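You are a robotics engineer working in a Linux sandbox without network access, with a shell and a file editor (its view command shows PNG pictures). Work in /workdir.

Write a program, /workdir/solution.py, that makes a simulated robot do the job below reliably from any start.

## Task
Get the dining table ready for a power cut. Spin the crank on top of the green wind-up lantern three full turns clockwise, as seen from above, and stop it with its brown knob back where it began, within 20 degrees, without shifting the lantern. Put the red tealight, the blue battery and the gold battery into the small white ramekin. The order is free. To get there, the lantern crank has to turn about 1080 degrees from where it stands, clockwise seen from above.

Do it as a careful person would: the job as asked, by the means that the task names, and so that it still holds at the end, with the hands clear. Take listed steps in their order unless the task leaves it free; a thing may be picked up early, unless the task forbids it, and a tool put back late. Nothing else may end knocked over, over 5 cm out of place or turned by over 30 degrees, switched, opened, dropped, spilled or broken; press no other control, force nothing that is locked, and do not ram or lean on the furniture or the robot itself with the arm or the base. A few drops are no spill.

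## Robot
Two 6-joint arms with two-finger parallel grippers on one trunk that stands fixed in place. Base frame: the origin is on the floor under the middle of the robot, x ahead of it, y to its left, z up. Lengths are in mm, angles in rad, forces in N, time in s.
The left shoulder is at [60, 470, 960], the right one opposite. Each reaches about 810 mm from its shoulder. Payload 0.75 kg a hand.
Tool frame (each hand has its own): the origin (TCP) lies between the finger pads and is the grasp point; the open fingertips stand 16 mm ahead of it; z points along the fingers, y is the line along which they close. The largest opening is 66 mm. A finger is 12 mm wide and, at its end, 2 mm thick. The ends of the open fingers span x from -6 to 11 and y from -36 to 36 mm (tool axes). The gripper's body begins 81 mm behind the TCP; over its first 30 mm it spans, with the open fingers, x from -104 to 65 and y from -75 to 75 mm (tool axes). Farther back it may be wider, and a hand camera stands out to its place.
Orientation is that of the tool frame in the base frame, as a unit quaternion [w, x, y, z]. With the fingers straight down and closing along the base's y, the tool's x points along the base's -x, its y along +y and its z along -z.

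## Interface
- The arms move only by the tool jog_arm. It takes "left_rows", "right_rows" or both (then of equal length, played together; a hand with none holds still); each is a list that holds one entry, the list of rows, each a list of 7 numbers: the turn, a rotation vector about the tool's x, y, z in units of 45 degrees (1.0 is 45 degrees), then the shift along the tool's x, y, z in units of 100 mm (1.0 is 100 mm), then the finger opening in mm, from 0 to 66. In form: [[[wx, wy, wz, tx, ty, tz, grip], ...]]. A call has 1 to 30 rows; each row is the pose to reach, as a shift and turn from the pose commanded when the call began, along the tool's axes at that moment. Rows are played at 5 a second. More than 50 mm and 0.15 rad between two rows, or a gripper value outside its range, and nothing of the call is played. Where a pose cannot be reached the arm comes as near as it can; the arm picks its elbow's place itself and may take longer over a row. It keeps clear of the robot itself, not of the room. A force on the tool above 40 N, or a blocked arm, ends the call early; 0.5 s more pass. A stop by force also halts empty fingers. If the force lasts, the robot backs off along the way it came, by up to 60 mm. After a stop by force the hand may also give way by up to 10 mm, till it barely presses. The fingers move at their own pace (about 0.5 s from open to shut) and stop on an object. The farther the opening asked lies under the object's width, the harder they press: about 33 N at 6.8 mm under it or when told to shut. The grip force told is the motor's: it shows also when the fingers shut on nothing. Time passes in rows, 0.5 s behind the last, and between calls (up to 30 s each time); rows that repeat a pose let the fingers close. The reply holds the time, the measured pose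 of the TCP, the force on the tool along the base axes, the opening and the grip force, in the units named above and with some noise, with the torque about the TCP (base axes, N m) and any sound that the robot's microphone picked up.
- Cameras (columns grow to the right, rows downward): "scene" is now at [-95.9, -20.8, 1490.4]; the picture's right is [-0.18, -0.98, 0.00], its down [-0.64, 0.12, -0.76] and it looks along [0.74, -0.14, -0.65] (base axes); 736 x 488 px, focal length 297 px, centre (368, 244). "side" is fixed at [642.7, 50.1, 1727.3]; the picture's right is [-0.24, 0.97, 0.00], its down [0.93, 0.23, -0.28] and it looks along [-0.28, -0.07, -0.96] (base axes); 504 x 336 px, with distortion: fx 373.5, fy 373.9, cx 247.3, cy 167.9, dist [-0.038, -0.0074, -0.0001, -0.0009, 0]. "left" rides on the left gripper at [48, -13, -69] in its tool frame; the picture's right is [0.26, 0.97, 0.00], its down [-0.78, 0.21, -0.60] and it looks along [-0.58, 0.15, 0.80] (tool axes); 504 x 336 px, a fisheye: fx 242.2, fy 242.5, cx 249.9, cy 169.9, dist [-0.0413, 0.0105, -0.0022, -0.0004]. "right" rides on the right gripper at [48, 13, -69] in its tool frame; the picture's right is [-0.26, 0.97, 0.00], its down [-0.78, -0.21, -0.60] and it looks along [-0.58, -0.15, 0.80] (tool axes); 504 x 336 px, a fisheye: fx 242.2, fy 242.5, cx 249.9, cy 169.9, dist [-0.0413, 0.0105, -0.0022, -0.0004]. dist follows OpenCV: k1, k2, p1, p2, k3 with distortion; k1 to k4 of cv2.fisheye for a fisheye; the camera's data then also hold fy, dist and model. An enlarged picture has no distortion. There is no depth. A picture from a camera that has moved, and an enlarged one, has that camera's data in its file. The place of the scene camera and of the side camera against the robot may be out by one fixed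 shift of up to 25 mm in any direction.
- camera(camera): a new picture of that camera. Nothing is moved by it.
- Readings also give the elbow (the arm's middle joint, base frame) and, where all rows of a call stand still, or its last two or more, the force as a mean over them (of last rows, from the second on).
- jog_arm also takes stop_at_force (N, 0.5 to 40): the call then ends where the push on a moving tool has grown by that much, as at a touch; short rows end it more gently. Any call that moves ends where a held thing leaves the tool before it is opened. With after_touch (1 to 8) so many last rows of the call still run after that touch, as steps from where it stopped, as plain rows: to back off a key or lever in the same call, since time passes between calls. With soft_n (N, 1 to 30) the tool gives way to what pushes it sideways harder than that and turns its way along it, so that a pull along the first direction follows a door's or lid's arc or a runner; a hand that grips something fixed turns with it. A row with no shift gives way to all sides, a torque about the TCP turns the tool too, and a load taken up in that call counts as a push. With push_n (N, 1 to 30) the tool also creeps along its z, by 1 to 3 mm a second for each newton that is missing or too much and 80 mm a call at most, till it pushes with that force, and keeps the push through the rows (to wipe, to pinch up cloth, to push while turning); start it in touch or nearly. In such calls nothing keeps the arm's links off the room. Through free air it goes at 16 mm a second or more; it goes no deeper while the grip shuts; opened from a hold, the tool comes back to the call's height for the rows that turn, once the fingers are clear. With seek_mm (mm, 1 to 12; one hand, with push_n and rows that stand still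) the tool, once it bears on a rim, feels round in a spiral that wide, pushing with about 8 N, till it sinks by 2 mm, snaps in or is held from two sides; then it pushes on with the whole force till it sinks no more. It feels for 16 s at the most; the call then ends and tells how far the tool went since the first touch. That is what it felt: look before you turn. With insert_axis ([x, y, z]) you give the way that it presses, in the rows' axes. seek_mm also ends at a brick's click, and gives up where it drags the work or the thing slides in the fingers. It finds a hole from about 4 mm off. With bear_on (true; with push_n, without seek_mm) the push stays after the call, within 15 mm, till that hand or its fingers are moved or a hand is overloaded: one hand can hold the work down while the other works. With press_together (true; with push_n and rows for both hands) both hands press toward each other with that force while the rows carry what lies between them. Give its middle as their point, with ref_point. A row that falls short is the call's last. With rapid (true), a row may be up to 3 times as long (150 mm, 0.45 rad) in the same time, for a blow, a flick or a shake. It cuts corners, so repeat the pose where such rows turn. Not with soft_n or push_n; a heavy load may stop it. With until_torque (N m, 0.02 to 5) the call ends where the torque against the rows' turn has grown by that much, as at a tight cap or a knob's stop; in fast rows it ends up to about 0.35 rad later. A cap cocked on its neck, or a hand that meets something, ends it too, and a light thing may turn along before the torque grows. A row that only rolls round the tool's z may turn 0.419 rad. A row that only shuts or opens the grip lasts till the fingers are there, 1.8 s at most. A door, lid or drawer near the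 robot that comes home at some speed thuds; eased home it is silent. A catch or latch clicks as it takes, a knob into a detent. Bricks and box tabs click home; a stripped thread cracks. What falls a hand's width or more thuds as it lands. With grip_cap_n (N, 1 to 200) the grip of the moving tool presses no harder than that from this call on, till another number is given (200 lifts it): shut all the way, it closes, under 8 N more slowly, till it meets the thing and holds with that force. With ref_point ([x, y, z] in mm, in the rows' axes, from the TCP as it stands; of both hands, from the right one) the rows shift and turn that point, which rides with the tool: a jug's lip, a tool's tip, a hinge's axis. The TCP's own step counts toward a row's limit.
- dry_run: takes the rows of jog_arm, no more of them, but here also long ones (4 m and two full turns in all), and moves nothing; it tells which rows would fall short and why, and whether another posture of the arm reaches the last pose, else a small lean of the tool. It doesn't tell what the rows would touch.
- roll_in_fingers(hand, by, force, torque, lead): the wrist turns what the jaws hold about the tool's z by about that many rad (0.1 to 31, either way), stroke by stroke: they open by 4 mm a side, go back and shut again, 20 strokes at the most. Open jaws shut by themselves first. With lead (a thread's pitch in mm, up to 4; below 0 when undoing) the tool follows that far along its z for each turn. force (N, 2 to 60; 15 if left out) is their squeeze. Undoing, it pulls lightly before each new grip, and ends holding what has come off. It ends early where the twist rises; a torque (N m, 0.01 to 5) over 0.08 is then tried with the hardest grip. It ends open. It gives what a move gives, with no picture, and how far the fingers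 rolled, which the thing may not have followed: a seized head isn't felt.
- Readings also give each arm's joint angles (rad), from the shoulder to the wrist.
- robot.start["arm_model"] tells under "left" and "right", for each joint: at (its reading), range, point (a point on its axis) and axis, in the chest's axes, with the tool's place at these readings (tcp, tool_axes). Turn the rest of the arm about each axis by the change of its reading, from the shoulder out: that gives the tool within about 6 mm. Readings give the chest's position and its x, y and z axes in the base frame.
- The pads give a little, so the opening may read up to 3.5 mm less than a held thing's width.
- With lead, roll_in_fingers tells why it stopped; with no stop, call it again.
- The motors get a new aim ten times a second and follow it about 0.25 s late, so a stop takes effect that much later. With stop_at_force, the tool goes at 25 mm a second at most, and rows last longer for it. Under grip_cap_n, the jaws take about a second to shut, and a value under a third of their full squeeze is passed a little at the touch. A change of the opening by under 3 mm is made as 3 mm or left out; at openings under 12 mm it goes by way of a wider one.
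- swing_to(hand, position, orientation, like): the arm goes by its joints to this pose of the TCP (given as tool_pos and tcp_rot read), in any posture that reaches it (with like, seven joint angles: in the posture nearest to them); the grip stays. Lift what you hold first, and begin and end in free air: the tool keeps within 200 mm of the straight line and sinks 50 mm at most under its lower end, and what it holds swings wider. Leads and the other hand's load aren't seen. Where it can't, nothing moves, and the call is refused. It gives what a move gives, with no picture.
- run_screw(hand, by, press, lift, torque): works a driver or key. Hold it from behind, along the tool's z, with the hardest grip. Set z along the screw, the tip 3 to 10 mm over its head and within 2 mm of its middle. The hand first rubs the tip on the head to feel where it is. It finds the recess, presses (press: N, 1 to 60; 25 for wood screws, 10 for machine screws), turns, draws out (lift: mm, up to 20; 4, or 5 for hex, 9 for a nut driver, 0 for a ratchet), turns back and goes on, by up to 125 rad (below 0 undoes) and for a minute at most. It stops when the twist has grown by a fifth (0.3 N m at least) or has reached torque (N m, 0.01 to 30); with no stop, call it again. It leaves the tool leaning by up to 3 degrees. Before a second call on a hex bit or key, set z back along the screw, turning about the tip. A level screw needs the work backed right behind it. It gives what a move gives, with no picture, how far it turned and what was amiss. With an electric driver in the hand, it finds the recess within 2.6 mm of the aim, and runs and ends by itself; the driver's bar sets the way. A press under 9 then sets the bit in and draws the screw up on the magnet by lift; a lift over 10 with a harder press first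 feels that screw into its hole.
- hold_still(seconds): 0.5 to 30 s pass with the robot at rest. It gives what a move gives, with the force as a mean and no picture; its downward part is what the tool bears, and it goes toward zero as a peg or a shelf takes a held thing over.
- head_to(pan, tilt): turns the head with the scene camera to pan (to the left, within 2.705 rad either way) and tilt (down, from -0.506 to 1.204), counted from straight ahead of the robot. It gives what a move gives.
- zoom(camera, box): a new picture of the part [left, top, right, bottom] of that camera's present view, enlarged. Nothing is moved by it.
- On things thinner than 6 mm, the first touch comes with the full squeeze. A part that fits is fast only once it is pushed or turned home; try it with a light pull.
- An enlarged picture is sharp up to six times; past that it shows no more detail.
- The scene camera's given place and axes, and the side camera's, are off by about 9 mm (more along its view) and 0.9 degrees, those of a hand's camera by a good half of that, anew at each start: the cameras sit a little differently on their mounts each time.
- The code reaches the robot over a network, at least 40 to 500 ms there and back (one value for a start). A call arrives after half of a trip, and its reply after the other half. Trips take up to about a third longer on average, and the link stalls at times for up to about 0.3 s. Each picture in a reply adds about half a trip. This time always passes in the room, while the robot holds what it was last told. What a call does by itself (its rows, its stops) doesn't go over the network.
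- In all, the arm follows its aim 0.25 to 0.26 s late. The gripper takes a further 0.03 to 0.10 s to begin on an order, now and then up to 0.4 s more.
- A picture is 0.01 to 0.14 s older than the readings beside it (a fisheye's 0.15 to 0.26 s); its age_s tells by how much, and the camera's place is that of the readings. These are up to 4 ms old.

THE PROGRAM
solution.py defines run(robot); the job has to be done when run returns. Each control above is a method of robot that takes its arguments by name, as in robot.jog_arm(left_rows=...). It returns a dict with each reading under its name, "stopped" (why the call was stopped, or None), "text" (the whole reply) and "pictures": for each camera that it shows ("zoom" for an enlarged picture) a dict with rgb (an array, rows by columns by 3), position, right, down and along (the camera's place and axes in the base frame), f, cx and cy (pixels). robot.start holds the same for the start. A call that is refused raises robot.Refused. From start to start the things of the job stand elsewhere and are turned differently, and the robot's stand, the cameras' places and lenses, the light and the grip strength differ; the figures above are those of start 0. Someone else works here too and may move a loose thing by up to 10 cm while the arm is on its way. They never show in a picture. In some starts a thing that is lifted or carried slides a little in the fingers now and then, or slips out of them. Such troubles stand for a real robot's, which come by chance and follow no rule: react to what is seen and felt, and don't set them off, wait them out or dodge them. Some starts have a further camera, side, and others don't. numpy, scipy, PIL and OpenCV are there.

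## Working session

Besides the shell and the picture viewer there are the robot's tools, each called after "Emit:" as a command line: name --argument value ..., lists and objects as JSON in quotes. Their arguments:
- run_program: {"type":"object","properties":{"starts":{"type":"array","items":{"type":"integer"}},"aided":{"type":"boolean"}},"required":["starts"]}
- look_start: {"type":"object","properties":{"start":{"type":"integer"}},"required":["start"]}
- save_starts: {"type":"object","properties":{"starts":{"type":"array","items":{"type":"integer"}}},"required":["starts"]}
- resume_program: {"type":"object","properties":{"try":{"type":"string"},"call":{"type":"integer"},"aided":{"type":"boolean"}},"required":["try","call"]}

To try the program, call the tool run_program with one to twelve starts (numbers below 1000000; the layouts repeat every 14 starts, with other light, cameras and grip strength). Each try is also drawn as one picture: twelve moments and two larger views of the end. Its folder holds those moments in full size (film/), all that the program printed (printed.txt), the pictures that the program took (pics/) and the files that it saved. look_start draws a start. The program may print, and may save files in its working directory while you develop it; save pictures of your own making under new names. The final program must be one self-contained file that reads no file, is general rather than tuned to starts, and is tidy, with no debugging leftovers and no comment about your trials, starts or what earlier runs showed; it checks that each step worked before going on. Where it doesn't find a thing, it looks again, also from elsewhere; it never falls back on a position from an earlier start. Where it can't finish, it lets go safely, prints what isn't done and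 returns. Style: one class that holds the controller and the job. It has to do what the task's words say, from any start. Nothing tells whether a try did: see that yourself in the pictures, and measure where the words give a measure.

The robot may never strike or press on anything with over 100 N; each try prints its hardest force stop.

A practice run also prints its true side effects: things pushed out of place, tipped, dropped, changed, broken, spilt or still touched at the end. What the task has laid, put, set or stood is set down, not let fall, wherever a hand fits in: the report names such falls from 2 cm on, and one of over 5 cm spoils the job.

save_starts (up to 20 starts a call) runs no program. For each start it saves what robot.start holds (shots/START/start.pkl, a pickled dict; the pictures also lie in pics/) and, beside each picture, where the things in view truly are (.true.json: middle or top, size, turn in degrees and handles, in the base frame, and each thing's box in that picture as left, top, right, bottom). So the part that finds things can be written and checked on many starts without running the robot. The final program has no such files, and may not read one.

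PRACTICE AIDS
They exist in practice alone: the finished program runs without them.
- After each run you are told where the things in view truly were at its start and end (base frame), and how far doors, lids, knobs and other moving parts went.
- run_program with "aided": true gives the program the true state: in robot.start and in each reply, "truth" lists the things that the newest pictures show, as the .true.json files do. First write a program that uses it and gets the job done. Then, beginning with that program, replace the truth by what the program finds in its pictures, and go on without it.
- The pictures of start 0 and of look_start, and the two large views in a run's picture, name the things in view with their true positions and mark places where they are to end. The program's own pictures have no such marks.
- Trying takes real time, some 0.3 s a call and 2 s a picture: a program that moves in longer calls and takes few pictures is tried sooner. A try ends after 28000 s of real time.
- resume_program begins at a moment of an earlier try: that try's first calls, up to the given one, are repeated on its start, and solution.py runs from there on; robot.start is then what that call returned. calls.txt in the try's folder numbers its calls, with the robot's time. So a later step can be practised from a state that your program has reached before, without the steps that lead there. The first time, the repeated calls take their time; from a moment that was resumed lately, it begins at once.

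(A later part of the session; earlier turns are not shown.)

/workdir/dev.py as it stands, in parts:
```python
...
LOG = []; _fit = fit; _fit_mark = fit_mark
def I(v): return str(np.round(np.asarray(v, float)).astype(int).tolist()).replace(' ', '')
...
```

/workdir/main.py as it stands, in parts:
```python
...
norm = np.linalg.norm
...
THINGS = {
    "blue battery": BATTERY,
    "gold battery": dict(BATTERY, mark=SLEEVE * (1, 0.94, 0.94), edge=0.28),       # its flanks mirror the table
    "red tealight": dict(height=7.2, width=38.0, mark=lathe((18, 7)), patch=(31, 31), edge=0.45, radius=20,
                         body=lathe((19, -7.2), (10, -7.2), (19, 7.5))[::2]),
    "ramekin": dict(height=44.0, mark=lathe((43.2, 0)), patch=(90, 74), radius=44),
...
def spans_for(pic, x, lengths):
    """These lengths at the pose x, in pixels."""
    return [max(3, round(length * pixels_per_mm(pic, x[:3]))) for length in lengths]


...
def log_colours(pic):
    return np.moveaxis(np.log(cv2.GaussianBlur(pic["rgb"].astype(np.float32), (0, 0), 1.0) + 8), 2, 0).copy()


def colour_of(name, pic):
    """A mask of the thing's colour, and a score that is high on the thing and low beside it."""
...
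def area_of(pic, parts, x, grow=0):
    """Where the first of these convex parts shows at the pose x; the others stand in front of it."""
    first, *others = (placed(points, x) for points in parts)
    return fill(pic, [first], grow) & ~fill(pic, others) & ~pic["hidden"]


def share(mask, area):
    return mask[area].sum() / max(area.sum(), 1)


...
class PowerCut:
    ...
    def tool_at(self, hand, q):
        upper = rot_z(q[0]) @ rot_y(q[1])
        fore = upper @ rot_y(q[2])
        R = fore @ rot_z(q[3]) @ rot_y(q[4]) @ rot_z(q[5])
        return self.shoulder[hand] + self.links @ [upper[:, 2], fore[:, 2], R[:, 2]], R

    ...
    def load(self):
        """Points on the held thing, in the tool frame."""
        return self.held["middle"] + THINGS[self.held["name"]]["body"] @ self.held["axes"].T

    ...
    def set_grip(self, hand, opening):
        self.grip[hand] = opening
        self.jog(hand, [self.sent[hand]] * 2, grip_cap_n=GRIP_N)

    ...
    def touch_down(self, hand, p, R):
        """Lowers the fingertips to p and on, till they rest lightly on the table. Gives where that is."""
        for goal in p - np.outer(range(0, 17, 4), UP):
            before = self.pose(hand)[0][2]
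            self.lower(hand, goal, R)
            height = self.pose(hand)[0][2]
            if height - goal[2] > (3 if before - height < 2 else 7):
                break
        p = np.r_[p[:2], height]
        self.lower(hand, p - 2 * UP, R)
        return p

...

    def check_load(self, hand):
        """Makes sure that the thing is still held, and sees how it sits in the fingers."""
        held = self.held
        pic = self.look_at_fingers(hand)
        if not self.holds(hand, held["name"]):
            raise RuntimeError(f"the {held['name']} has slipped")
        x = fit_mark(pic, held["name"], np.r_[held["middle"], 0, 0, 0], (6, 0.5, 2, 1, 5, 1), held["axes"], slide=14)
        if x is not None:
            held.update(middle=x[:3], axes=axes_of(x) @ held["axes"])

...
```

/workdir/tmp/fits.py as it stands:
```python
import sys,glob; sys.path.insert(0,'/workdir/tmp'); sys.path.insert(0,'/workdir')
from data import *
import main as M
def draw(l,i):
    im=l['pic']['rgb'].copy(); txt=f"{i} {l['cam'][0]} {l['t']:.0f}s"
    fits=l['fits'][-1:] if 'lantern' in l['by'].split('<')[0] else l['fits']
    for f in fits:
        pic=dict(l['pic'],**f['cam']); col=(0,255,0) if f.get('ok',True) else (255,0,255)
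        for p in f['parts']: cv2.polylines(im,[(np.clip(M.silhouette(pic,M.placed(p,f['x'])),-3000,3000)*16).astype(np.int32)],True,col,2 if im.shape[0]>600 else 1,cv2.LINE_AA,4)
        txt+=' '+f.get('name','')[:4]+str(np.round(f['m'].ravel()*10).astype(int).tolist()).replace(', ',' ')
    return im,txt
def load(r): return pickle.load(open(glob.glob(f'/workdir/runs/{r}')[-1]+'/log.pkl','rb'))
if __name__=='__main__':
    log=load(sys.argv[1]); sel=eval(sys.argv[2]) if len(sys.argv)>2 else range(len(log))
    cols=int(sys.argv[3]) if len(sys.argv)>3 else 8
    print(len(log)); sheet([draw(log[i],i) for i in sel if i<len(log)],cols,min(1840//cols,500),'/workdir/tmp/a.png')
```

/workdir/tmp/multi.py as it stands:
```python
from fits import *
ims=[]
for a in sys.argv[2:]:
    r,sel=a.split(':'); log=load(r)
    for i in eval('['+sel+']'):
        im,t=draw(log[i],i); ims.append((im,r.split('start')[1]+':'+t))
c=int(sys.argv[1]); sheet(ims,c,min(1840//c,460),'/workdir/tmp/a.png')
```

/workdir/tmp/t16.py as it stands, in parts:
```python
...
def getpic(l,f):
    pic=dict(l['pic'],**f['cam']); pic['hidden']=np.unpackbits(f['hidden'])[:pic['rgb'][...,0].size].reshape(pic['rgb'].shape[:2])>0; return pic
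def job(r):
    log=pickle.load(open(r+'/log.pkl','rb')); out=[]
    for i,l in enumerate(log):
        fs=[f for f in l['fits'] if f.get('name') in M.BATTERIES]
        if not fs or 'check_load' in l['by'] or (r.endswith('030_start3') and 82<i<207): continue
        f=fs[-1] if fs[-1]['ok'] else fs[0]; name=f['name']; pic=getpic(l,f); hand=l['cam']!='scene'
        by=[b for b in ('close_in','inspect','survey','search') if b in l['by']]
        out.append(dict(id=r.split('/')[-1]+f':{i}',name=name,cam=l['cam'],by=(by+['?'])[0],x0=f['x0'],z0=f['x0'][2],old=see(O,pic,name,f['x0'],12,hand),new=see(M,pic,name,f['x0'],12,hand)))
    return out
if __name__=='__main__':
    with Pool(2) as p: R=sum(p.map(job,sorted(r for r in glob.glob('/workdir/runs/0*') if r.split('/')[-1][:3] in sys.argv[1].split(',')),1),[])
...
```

```bash
cd /workdir/tmp && sed -i 's/for goal in p - np.outer(range(0, 17, 4), UP):/for goal in p - np.outer(range(-4, 17, 4), UP):/' ../main.py && cat > t22.py <<'EOF'
from t16 import *
def job(r):
    log=pickle.load(open(r+'/log.pkl','rb')); out=[]
    for i,l in enumerate(log):
        fs=[f for f in l['fits'] if f.get('ok')]
        if not fs or 'check_load' in l['by'] or 'inspect' in l['by']: continue
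        f=fs[-1]; name=f['name']; pic=getpic(l,f); R,G,B=M.log_colours(pic); x=f['x']; mask=M.colour_of(name,pic)[0]
        inner,near,far=(M.area_of(pic,f['parts'],x,by) for by in (0,*M.spans_for(pic,x,(2,6)))); ring=far&~near
        v={'gold':3*G-2*R-B,'blue':B-R,'red ':2*G-R-B-np.median(2*G-R-B)}[name[:4]]
        out.append((r.split('start')[1]+f':{i}',name[:4],l['cam'][0]=='s',np.median(v[inner]),np.median(v[ring]),np.median(v[~pic['hidden']]),M.share(mask,inner),M.share(mask,ring),f['m'][0,0],np.median(R[inner])))
    return out
if __name__=='__main__':
    with Pool(2) as p: R=sum(p.map(job,sorted(glob.glob('/workdir/runs/03[123]*')),1),[])
    np.set_printoptions(precision=2); pickle.dump(R,open('t22.pkl','wb'))
    for k in sorted({o[1:3] for o in R}):
        S=[o for o in R if o[1:3]==k]; A=np.array([o[3:] for o in S]); print(k,len(A),'inner ring median in_share ring_share edge r'); print(np.percentile(A,[0,5,50,95,100],axis=0))
        print('  low share',[o[0] for o in sorted(S,key=lambda o:o[6])[:6]],'high ring',[o[0] for o in sorted(S,key=lambda o:-o[7])[:4]],'low edge',[o[0] for o in sorted(S,key=lambda o:o[8])[:4]])
EOF
python3 t22.py
```

```text
('blue', False) 65 inner ring median in_share ring_share edge r
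[[ 0.97 -0.92 -0.89  0.86  0.    0.87  2.72]
 [ 1.05 -0.89 -0.88  0.88  0.    0.88  2.78]
 [ 1.49 -0.79 -0.79  0.9   0.    1.    3.26]
 [ 1.69 -0.59 -0.68  0.92  0.    1.    3.89]
 [ 1.72 -0.48 -0.67  0.94  0.    1.    4.01]]
  low share ['113:34', '127:34', '127:35', '102:24', '121:25', '125:34'] high ring ['100:34', '100:35', '100:40', '100:41'] low edge ['123:41', '105:25', '124:41', '119:25']
('blue', True) 123 inner ring median in_share ring_share edge r
[[ 1.38 -0.92 -0.94  0.83  0.    0.79  2.74]
 [ 1.4  -0.89 -0.83  0.84  0.    0.82  2.84]
 [ 1.52 -0.71 -0.7   0.9   0.    0.87  3.11]
 [ 1.71 -0.59 -0.6   0.94  0.    1.    3.49]
 [ 1.78 -0.59 -0.58  0.95  0.    1.    3.53]]
  low share ['122:21', '122:16', '122:3', '108:21', '111:21', '111:32'] high ring ['100:3', '100:16', '100:21', '100:32'] low edge ['102:21', '116:21', '104:3', '104:12']
('gold', False) 70 inner ring median in_share ring_share edge r
[[ 0.15 -0.49 -0.35  0.48  0.    0.55  4.7 ]
 [ 0.3  -0.42 -0.29  0.86  0.    0.75  4.86]
 [ 0.4  -0.28 -0.23  0.94  0.    0.98  5.1 ]
 [ 0.47 -0.23 -0.15  0.96  0.01  1.    5.33]
 [ 0.49 -0.23 -0.12  0.97  0.11  1.    5.53]]
  low share ['109:25', '123:25', '114:25', '117:41', '119:34', '112:25'] high ring ['122:34', '119:41', '100:25', '128:24'] low edge ['122:35', '114:25', '108:35', '124:32']
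('gold', True) 112 inner ring median in_share ring_share edge r
[[ 0.3  -0.44 -0.36  0.83  0.    0.48  4.95]
 [ 0.31 -0.34 -0.29  0.87  0.    0.52  5.  ]
 [ 0.41 -0.28 -0.19  0.96  0.    0.9   5.16]
 [ 0.48 -0.18 -0.1   0.99  0.    1.    5.38]
 [ 0.49 -0.16 -0.08  0.99  0.01  1.    5.45]]
  low share ['111:4', '112:22', '111:17', '112:17', '111:22', '112:4'] high ring ['124:29', '114:22', '114:4', '100:4'] low edge ['119:38', '112:17', '119:4', '119:22']
('red ', False) 65 inner ring median in_share ring_share edge r
[[-1.61 -0.06  0.    0.95  0.    1.    4.98]
 [-1.54 -0.04  0.    0.95  0.    1.    5.08]
 [-1.47 -0.01  0.    0.96  0.    1.    5.2 ]
 [-1.33  0.03  0.01  0.97  0.    1.    5.32]
 [-1.22  0.06  0.01  0.97  0.    1.    5.47]]
  low share ['122:50', '127:44', '122:49', '125:44', '125:45', '110:44'] high ring ['100:50', '100:55', '100:56', '101:57'] low edge ['100:50', '100:55', '100:56', '101:57']
('red ', True) 170 inner ring median in_share ring_share edge r
[[-1.43 -0.03  0.    0.93  0.    0.89  4.96]
 [-1.41 -0.03  0.    0.95  0.    0.97  5.09]
 [-1.34 -0.01  0.    0.96  0.    1.    5.21]
 [-1.18  0.01  0.    0.97  0.    1.    5.36]
 [-1.04  0.01  0.    0.98  0.    1.    5.37]]
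  low share ['114:55', '114:18', '114:49', '114:35', '114:5', '114:23'] high ring ['100:5', '100:18', '100:23', '100:33'] low edge ['114:55', '114:23', '114:35', '114:49']
```

```bash
cd /workdir/tmp && python3 multi.py 4 032_start109:24,25,26,27 033_start121:34,35,36,37
```

```text
(no output)
```

View /workdir/tmp/a.png

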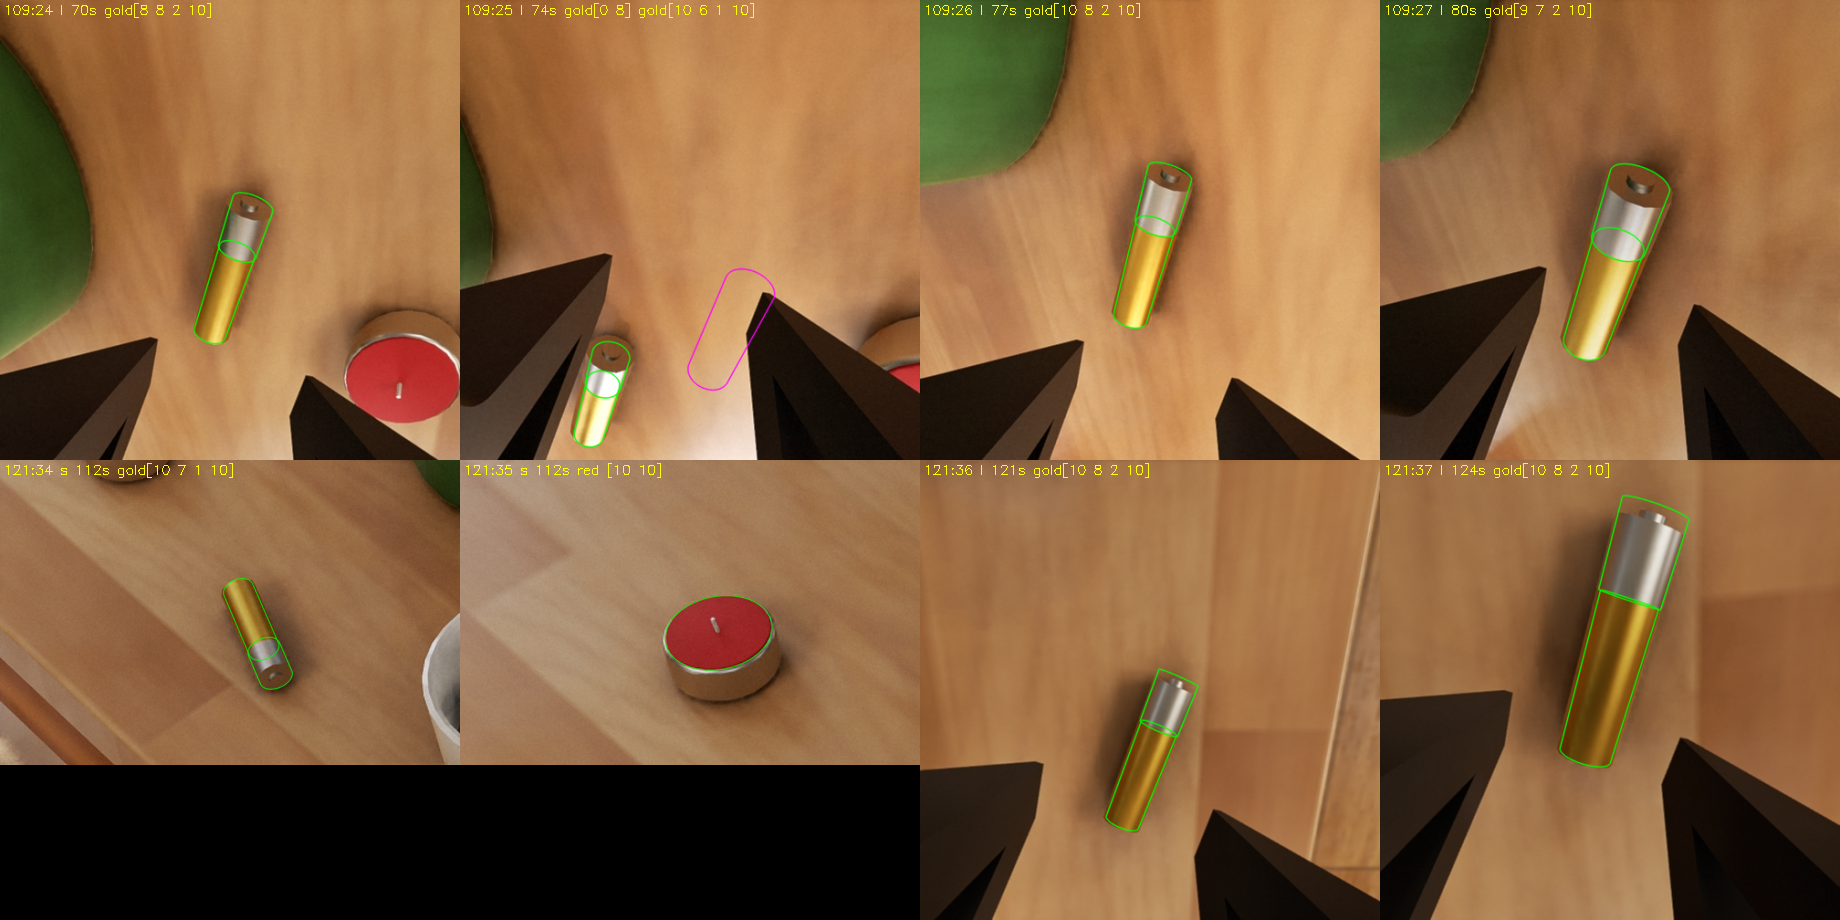

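```bash
cd /workdir && cat > drop.py <<'EOF'
class Drop(Dev):
    dropped = ()
    def follow(self, hand, path):
        import inspect as _i
        if self.held and self.held['name'] not in self.dropped and _i.stack()[2].function == 'place' and _i.stack()[1].function == 'travel':
            rng = np.random.default_rng(int(self.robot.start['pictures']['scene']['rgb'].sum()) + len(self.dropped))
            self.dropped += (self.held['name'],); D = rng.choice([0, 30, 45, 60, 72])
            at = [norm((lambda p, R: p + R @ self.held['middle'])(*self.tool_at(hand, q))[:2] - self.where['ramekin'][:2]) for q in path]
            k = int(np.argmin(np.abs(np.array(at) - D))); super().follow(hand, path[:k + 1])
            print('DROP%.0f' % at[k], end=' '); self.set_grip(hand, THINGS[self.held['name']]['width'] + 12); self.set_grip(hand, 0)
            t = [t for t in self.robot.camera(camera='scene')['truth'] if 'tilt' in t and ('batt' in t['name'] or 'tea' in t['name']) and norm(np.array(t['centre'][:2]) - self.where['ramekin'][:2]) < 130]
            print([(I(np.array(u['centre']) - (*self.where['ramekin'][:2], 767)), u['tilt']) for u in t], end=' ')
            raise RuntimeError('dropped')
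        super().follow(hand, path)
    def wind(self): self.wound = True
def run(robot):
    try: Drop(robot).run()
    finally: pickle.dump(LOG, open('log.pkl', 'wb'))
EOF
cat main.py dev.py drop.py > solution.py && python3 -m py_compile solution.py
```

```text
(no output)
```

Emit:
run_program --starts '[129,130,131,132,133,134]' --aided true

```text
start 129: the program ran to its end; ended at 276 s after 176 calls; force stops 0; side effects: none; picture: runs/034_start129/film.png
truly, at the start (base frame, mm): lantern crank middle [551.0, -71.0, 944.0], turned to 0.0 degrees (shut 0.0, open 360.0); tealight middle [533.0, 188.0, 767.0], turned -39.0 degrees; ramekin top [403.0, -49.0, 764.0], turned -135.0 degrees; rechargeable battery middle [482.0, -207.0, 767.0], turned 14.0 degrees; rechargeable battery middle [433.0, 61.0, 767.0], turned 142.0 degrees; ramekin middle [403.0, -49.0, 783.0], turned -135.0 degrees; wind-up lantern middle [573.0, -49.0, 835.0], turned -135.0 degrees
truly, at the end (base frame, mm): lantern crank middle [551.0, -71.0, 944.0], turned to 0.0 degrees (shut 0.0, open 360.0); tealight middle [409.0, -15.0, 813.0], turned -56.0 degrees; ramekin top [403.0, -49.0, 764.0], turned -135.0 degrees; rechargeable battery middle [401.0, -63.0, 789.0], turned -158.0 degrees; rechargeable battery middle [412.0, -44.0, 771.0], turned 106.0 degrees
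truly, parts that move: lantern crank turns from 0 (shut) to 360 (open) degrees: 0 at the start, 0 to 0 on the way, 0 at the end
table [765,766,764]
gold l n2 [-10,0] td-1 F[-15,16,6] DROP4 [('[3,-4,4]', 113)] Trouble: dropped
w0 rel [0,3,56] [-9,14] in [9,6,0,470]
blue r n2 [0,0] td-3 F[6,5,12] DROP32 [('[-8,-23,22]', 90), ('[3,-4,4]', 113)] Trouble: dropped
w0 rel [-20,-24,57] [1,6] in [8,7,0,472] [0,0,0,0]
red  l n2 [-10,0] td-1 F[10,-5,7] DROP38 [('[0,25,46]', 0), ('[-8,-23,22]', 90), ('[3,-4,4]', 113)] Trouble: dropped
w0 rel [14,34,59] [-14,6] in [8,7,0,470] [0,0,0,0] [13,53,13,122]
Done.

start 130: the program ran to its end; ended at 1170 s after 813 calls; force stops 0; side effects: none; picture: runs/034_start130/film.png
truly, at the start (base frame, mm): lantern crank middle [622.0, -1.0, 944.0], turned to 0.0 degrees (shut 0.0, open 360.0); tealight middle [552.0, 134.0, 767.0], turned 58.0 degrees; ramekin top [474.0, 21.0, 764.0], turned -135.0 degrees; rechargeable battery middle [538.0, -98.0, 767.0], turned -96.0 degrees; rechargeable battery middle [595.0, 263.0, 767.0], turned 80.0 degrees; ramekin middle [474.0, 21.0, 783.0], turned -135.0 degrees; wind-up lantern middle [643.0, 21.0, 835.0], turned -135.0 degrees
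truly, at the end (base frame, mm): lantern crank middle [622.0, -1.0, 944.0], turned to 0.0 degrees (shut 0.0, open 360.0); tealight middle [472.0, 27.0, 794.0], turned -79.0 degrees; ramekin top [474.0, 21.0, 764.0], turned -135.0 degrees; rechargeable battery middle [484.0, 17.0, 771.0], turned -91.0 degrees; rechargeable battery middle [461.0, 21.0, 771.0], turned -85.0 degrees
truly, parts that move: lantern crank turns from 0 (shut) to 360 (open) degrees: 0 at the start, 0 to 0 on the way, 0 at the end; salt mill top turns from 0 (shut) to 360 (open) degrees: 0 at the start, 0 to 0 on the way, 0 at the end; wallet flap turns from 0 (shut) to 175 (open) degrees: -0 at the start, -0 to -0 on the way, -0 at the end; lunch bag flap turns from 0 (shut) to 140 (open) degrees: -0 at the start, -0 to -0 on the way, -0 at the end; pepper mill top turns from 0 (shut) to 360 (open) degrees: 0 at the start, 0 to 0 on the way, 0 at the end
table [761,761,762]
Trouble: the blue battery isn't where it was
blue r n2 [-20,-4] td1 F[10,3,10] DROP10 [('[2,-6,4]', 23)] Trouble: dropped
w0 rel [7,-8,56] [-19,-14] in [3,-5,0,270]
gold l n2 [-5,4] td-0 F[8,-4,7] DROP50 [('[2,-6,4]', 23), ('[14,63,0]', 157)] Trouble: dropped
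w0 rel [14,47,57] [-9,1] gold l n2 [-15,0] td-1 F[-15,12,4] w13 rel [-10,-3,17] [-15,0] in [9,-5,0,629] [-14,-2,0,275]
red  l n2 [-15,0] td-1 F[4,-4,9] DROP29 [('[-4,4,27]', 118), ('[8,-6,4]', 67), ('[-15,-2,4]', 113)] Trouble: dropped
w0 rel [4,26,58] [-14,-5] in [9,-5,0,629] [-13,-2,0,635]
Trouble: the red tealight isn't seen
in [9,-5,0,629] [-14,-4,0,995]
Trouble: the red tealight isn't seen
in [9,-5,0,629] [-13,-2,0,1355]
Trouble: the red tealight isn't seen
in [9,-5,0,629] [-12,-3,0,1715]
Trouble: the red tealight isn't seen
in [9,-5,0,629] [-13,-2,0,2075]
Trouble: the red tealight isn't seen
in [9,-5,0,629] [-13,-3,0,2435]
Trouble: the red tealight isn't seen
in [9,-5,0,629] [-14,-2,0,2795]
Trouble: the red tealight isn't seen
in [9,-5,0,629] [-13,-3,0,3155]
Trouble: the red tealight isn't seen
in [9,-5,0,629] [-13,-2,0,275]
in [9,-5,0,629] [-13,-3,0,635]
Trouble: the red tealight isn't seen
in [9,-5,0,629] [-14,-1,0,995]
Trouble: the red tealight isn't seen
in [9,-5,0,629] [-13,-2,0,1355]
Trouble: the red tealight isn't seen
Trouble: the gold battery isn't where it was
Trouble: the gold battery isn't where it was
Trouble: the gold battery isn't where it was
Trouble: the gold battery isn't where it was
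Not done: the gold battery isn't in the ramekin; the red tealight isn't in the ramekin

start 131: the program ran to its end; ended at 1207 s after 826 calls; force stops 0; side effects: none; picture: runs/034_start131/film.png
truly, at the start (base frame, mm): lantern crank middle [551.0, -1.0, 944.0], turned to 0.0 degrees (shut 0.0, open 360.0); tealight middle [489.0, 113.0, 767.0], turned 176.0 degrees; ramekin top [403.0, 21.0, 764.0], turned -135.0 degrees; rechargeable battery middle [540.0, -199.0, 767.0], turned -82.0 degrees; rechargeable battery middle [502.0, 195.0, 767.0], turned -94.0 degrees; ramekin middle [403.0, 21.0, 783.0], turned -135.0 degrees; wind-up lantern middle [573.0, 21.0, 835.0], turned -135.0 degrees; tealight middle [665.0, -99.0, 767.0], turned -135.0 degrees
truly, at the end (base frame, mm): lantern crank middle [551.0, -1.0, 944.0], turned to 0.0 degrees (shut 0.0, open 360.0); tealight middle [421.0, 108.0, 767.0], turned 107.0 degrees; ramekin top [403.0, 21.0, 764.0], turned -135.0 degrees; rechargeable battery middle [412.0, 28.0, 771.0], turned -53.0 degrees; rechargeable battery middle [391.0, 12.0, 771.0], turned 123.0 degrees
truly, parts that move: lantern crank turns from 0 (shut) to 360 (open) degrees: 0 at the start, 0 to 0 on the way, 0 at the end; salt mill top turns from 0 (shut) to 360 (open) degrees: 0 at the start, 0 to 0 on the way, 0 at the end; lunch bag flap turns from 0 (shut) to 140 (open) degrees: -0 at the start, -0 to -0 on the way, -0 at the end; lunch bag strap turns from 0 (shut) to 90 (open) degrees: -8 at the start, -8 to -8 on the way, -8 at the end; wallet flap turns from 0 (shut) to 175 (open) degrees: -0 at the start, -0 to -0 on the way, -0 at the end; pepper mill top turns from 0 (shut) to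 360 (open) degrees: 0 at the start, 0 to 0 on the way, 0 at the end
table [762,762,763]
blue r n4 [-10,-4] td1 F[8,1,10] DROP75 [('[81,95,0]', 0), ('[92,-55,0]', 23)] Trouble: dropped
w0 rel [46,-61,54] [-6,-11] blue r n2 [-35,-4] td1 F[-14,-11,10] w12 rel [7,8,12] [-15,-14] in [9,6,0,307]
gold l n2 [0,0] td-0 F[5,-4,11] DROP63 [('[81,95,0]', 0), ('[4,10,4]', 23), ('[6,100,0]', 157)] Trouble: dropped
w0 rel [12,60,58] [-4,-5] gold l n2 [0,0] td-1 F[-1,1,9] w12 rel [-9,-6,7] [-5,-14] in [10,6,0,668] [-13,-8,0,484]
red  l n2 [-15,-7] td1 F[-12,9,4] Trouble: the left arm stopped: stopped in row 4 (left hand): the held thing left the tool; the commanded pose is now the measured one
w0 rel [81,97,31] [-14,-7] red  l n2 [-15,-7] td1 F[-18,14,5] DROP55 [('[13,90,0]', 180), ('[4,10,4]', 23), ('[-17,-6,4]', 127)] Trouble: dropped
w0 rel [11,53,58] [-15,-3] in [9,6,0,1028] [-13,-8,0,844]
Trouble: the red tealight isn't seen
in [9,6,0,1388] [-13,-9,0,1204]
Trouble: the red tealight isn't seen
in [9,6,0,1747] [-12,-9,0,1564]
Trouble: the red tealight isn't seen
in [9,6,0,2108] [-13,-8,0,1924]
Trouble: the red tealight isn't seen
in [9,6,0,2467] [-13,-8,0,2284]
Trouble: the red tealight isn't seen
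in [9,6,0,2827] [-12,-9,0,2644]
Trouble: the red tealight isn't seen
in [9,6,0,3187] [-12,-9,0,3004]
Trouble: the red tealight isn't seen
in [9,6,0,3547] [-13,-9,0,3364]
Trouble: the red tealight isn't seen
in [9,7,0,3907] [-12,-8,0,3724]
Trouble: the red tealight isn't seen
in [8,7,0,4267] [-13,-9,0,4084]
Trouble: the red tealight isn't seen
in [9,6,0,4627] [-12,-10,0,4444]
Trouble: the red tealight isn't seen
in [9,6,0,4987] [-12,-9,0,4804]
Trouble: the red tealight isn't seen
in [8,7,0,5347] [-14,-9,0,5164]
Trouble: the red tealight isn't seen
in [9,6,0,5707] [-12,-9,0,5524]
Trouble: the red tealight isn't seen
Not done: the red tealight isn't in the ramekin

start 132: the program ran to its end; ended at 326 s after 221 calls; force stops 0; side effects: none; picture: runs/034_start132/film.png
truly, at the start (base frame, mm): lantern crank middle [551.0, -71.0, 944.0], turned to 0.0 degrees (shut 0.0, open 360.0); tealight middle [597.0, 109.0, 767.0], turned 118.0 degrees; ramekin top [403.0, -49.0, 764.0], turned -135.0 degrees; rechargeable battery middle [552.0, -160.0, 767.0], turned 153.0 degrees; rechargeable battery middle [535.0, 190.0, 767.0], turned -132.0 degrees; ramekin middle [403.0, -49.0, 783.0], turned -135.0 degrees; wind-up lantern middle [573.0, -49.0, 835.0], turned -135.0 degrees
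truly, at the end (base frame, mm): lantern crank middle [551.0, -71.0, 944.0], turned to 0.0 degrees (shut 0.0, open 360.0); tealight middle [409.0, -55.0, 785.0], turned -177.0 degrees; ramekin top [403.0, -49.0, 764.0], turned -135.0 degrees; rechargeable battery middle [401.0, -56.0, 771.0], turned -114.0 degrees; rechargeable battery middle [417.0, -56.0, 771.0], turned -115.0 degrees
truly, parts that move: lantern crank turns from 0 (shut) to 360 (open) degrees: 0 at the start, 0 to 0 on the way, 0 at the end; wallet flap turns from 0 (shut) to 175 (open) degrees: -0 at the start, -0 to -0 on the way, -0 at the end; salt mill top turns from 0 (shut) to 360 (open) degrees: 0 at the start, 0 to 0 on the way, 0 at the end
table [759,760,758]
gold l n2 [-10,0] td-1 F[-22,16,8] DROP68 [('[44,61,0]', 67)] Trouble: dropped
w0 rel [35,57,52] [-5,-10] gold l n2 [-15,12] td0 F[-11,13,11] w13 rel [9,-3,6] [-10,14] in [10,-3,0,250]
blue r n2 [5,24] td0 F[3,0,10] DROP7 [('[7,-1,4]', 113), ('[23,-1,4]', 67)] Trouble: dropped
w0 rel [-6,3,51] [5,7] in [13,-9,0,606] [4,7,0,427]
red  l n2 [-25,0] td-1 F[23,-18,-9] DROP46 [('[7,-2,4]', 113), ('[23,-2,4]', 67)] Trouble: dropped
w0 rel [28,34,60] [-21,0] red  l n2 [-10,0] td0 F[4,-2,7] w36 rel [5,-4,20] [-20,0] in [13,-9,0,606] [4,7,0,427] [3,-3,21,93]
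Done.

start 133: the program ran to its end; ended at 1187 s after 760 calls; force stops 0; side effects: none; picture: runs/034_start133/film.png
truly, at the start (base frame, mm): lantern crank middle [551.0, -1.0, 944.0], turned to 0.0 degrees (shut 0.0, open 360.0); tealight middle [581.0, 153.0, 767.0], turned -126.0 degrees; ramekin top [403.0, 21.0, 764.0], turned -135.0 degrees; rechargeable battery middle [465.0, -129.0, 767.0], turned 102.0 degrees; rechargeable battery middle [444.0, 83.0, 767.0], turned -29.0 degrees; ramekin middle [403.0, 21.0, 783.0], turned -135.0 degrees; wind-up lantern middle [573.0, 21.0, 835.0], turned -135.0 degrees
truly, at the end (base frame, mm): lantern crank middle [551.0, -1.0, 944.0], turned to 0.0 degrees (shut 0.0, open 360.0); tealight middle [521.0, 81.0, 767.0], turned 74.0 degrees; ramekin top [403.0, 21.0, 764.0], turned -135.0 degrees; rechargeable battery middle [415.0, 23.0, 771.0], turned 109.0 degrees; rechargeable battery middle [390.0, 20.0, 771.0], turned -67.0 degrees
truly, parts that move: lantern crank turns from 0 (shut) to 360 (open) degrees: 0 at the start, 0 to 0 on the way, 0 at the end; salt mill top turns from 0 (shut) to 360 (open) degrees: 0 at the start, 0 to 0 on the way, 0 at the end; wallet flap turns from 0 (shut) to 175 (open) degrees: -0 at the start, -0 to -0 on the way, -0 at the end; pepper mill top turns from 0 (shut) to 360 (open) degrees: 0 at the start, 0 to 0 on the way, 0 at the end; lunch bag flap turns from 0 (shut) to 140 (open) degrees: -0 at the start, -0 to -0 on the way, -0 at the end; lunch bag strap turns from 0 (shut) to 90 (open) degrees: -8 at the start, -8 to -8 on the way, -8 at the end
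table [762,761,762]
blue r n2 [-5,0] td-1 F[6,2,11] DROP4 [('[11,-7,4]', 67), ('[40,53,0]', 0)] Trouble: dropped
w0 rel [0,-4,55] [-5,-13] in [10,3,0,472]
gold l n2 [-15,-12] td-0 F[-10,10,6] DROP7 [('[11,-7,4]', 67), ('[-14,-10,4]', 23)] Trouble: dropped
w0 rel [-6,0,60] [-5,-7] in [10,4,0,832] [-13,-2,0,295]
Trouble: the red tealight isn't where it was
red  l n2 [-40,0] td-1 F[27,-11,-8] DROP66 [('[117,51,0]', 180), ('[11,-7,4]', 67), ('[-14,-10,4]', 23)] Trouble: dropped
w0 rel [49,42,66] [-24,2] in [10,2,0,1192] [-14,-3,0,655]
Trouble: the red tealight isn't seen
in [11,2,0,1553] [-13,-2,0,1015]
Trouble: the red tealight isn't seen
in [11,2,0,1912] [-12,-3,0,1375]
Trouble: the red tealight isn't seen
in [11,3,0,2272] [-13,-2,0,1735]
Trouble: the red tealight isn't seen
in [11,2,0,2632] [-13,-2,0,2095]
Trouble: the red tealight isn't seen
in [10,3,0,2992] [-13,-2,0,2455]
Trouble: the red tealight isn't seen
in [11,2,0,3352] [-13,-3,0,2815]
Trouble: the red tealight isn't seen
in [11,3,0,3712] [-13,-3,0,3175]
Trouble: the red tealight isn't seen
in [10,3,0,4072] [-13,-2,0,3535]
Trouble: the red tealight isn't seen
in [11,2,0,4432] [-12,-3,0,3895]
Trouble: the red tealight isn't seen
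in [11,2,0,4792] [-13,-2,0,4255]
Trouble: the red tealight isn't seen
in [11,3,0,5152] [-13,-2,0,4615]
Trouble: the red tealight isn't seen
in [11,2,0,5512] [-12,-4,0,4975]
Trouble: the red tealight isn't seen
in [10,2,0,5872] [-13,-4,0,5335]
Trouble: the red tealight isn't seen
Not done: the red tealight isn't in the ramekin

start 134: the program ran to its end; ended at 779 s after 593 calls; force stops 0; side effects: none; picture: runs/034_start134/film.png
truly, at the start (base frame, mm): lantern crank middle [551.0, -71.0, 944.0], turned to 0.0 degrees (shut 0.0, open 360.0); tealight middle [525.0, 94.0, 767.0], turned -131.0 degrees; ramekin top [403.0, -49.0, 764.0], turned -135.0 degrees; rechargeable battery middle [622.0, -249.0, 767.0], turned -149.0 degrees; rechargeable battery middle [459.0, 104.0, 767.0], turned -152.0 degrees; ramekin middle [403.0, -49.0, 783.0], turned -135.0 degrees; wind-up lantern middle [573.0, -49.0, 835.0], turned -135.0 degrees
truly, at the end (base frame, mm): lantern crank middle [551.0, -71.0, 944.0], turned to 0.0 degrees (shut 0.0, open 360.0); tealight middle [414.0, 45.0, 767.0], turned 142.0 degrees; ramekin top [403.0, -49.0, 764.0], turned -135.0 degrees; rechargeable battery middle [408.0, -82.0, 812.0], turned -170.0 degrees; rechargeable battery middle [400.0, -32.0, 789.0], turned -173.0 degrees
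truly, parts that move: lantern crank turns from 0 (shut) to 360 (open) degrees: 0 at the start, 0 to 0 on the way, 0 at the end; lunch bag flap turns from 0 (shut) to 140 (open) degrees: -0 at the start, -0 to -0 on the way, -0 at the end; wallet flap turns from 0 (shut) to 175 (open) degrees: -0 at the start, -0 to -0 on the way, -0 at the end; lunch bag strap turns from 0 (shut) to 90 (open) degrees: -8 at the start, -8 to -8 on the way, -8 at the end; salt mill top turns from 0 (shut) to 360 (open) degrees: 0 at the start, 0 to 0 on the way, 0 at the end
table [758,758,757]
gold l n2 [-10,0] td-1 F[4,-3,12] DROP30 [('[2,15,22]', 90)] Trouble: dropped
w0 rel [9,25,58] [-5,-11] in [0,0,0,0]
blue r n2 [-10,0] td0 F[11,4,10] DROP35 [('[10,-35,45]', 23), ('[2,15,22]', 90)] Trouble: dropped
w0 rel [4,-35,59] [-10,5] Trouble: the left hand finds no grasp on the blue battery
Trouble: the left hand finds no grasp on the blue battery
Trouble: the left hand finds no grasp on the blue battery
Trouble: the right hand finds no grasp on the blue battery
Trouble: the blue battery isn't where it was
Trouble: the blue battery isn't where it was
Trouble: the blue battery isn't where it was
red  l n2 [-10,0] td-1 F[16,-12,8] DROP52 [('[16,92,0]', 180), ('[10,-35,45]', 23), ('[2,15,22]', 90)] Trouble: dropped
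w0 rel [6,51,60] [-13,0] in [0,0,0,0]
Trouble: the red tealight isn't seen
in [0,0,0,0]
Trouble: the red tealight isn't seen
in [0,0,0,0]
Trouble: the red tealight isn't seen
in [0,0,0,0]
Trouble: the red tealight isn't seen
in [0,0,0,0]
Trouble: the red tealight isn't seen
in [0,0,0,0]
Trouble: the red tealight isn't seen
in [0,0,0,0]
Trouble: the red tealight isn't seen
Trouble: the left hand finds no grasp on the blue battery
Trouble: the left hand finds no grasp on the blue battery
Trouble: the left hand finds no grasp on the blue battery
Trouble: the left hand finds no grasp on the blue battery
Trouble: the left hand finds no grasp on the blue battery
Trouble: the left hand finds no grasp on the blue battery
Trouble: the left hand finds no grasp on the blue battery
Trouble: the left hand finds no grasp on the blue battery
Not done: the blue battery isn't in the ramekin; the red tealight isn't in the ramekin
```

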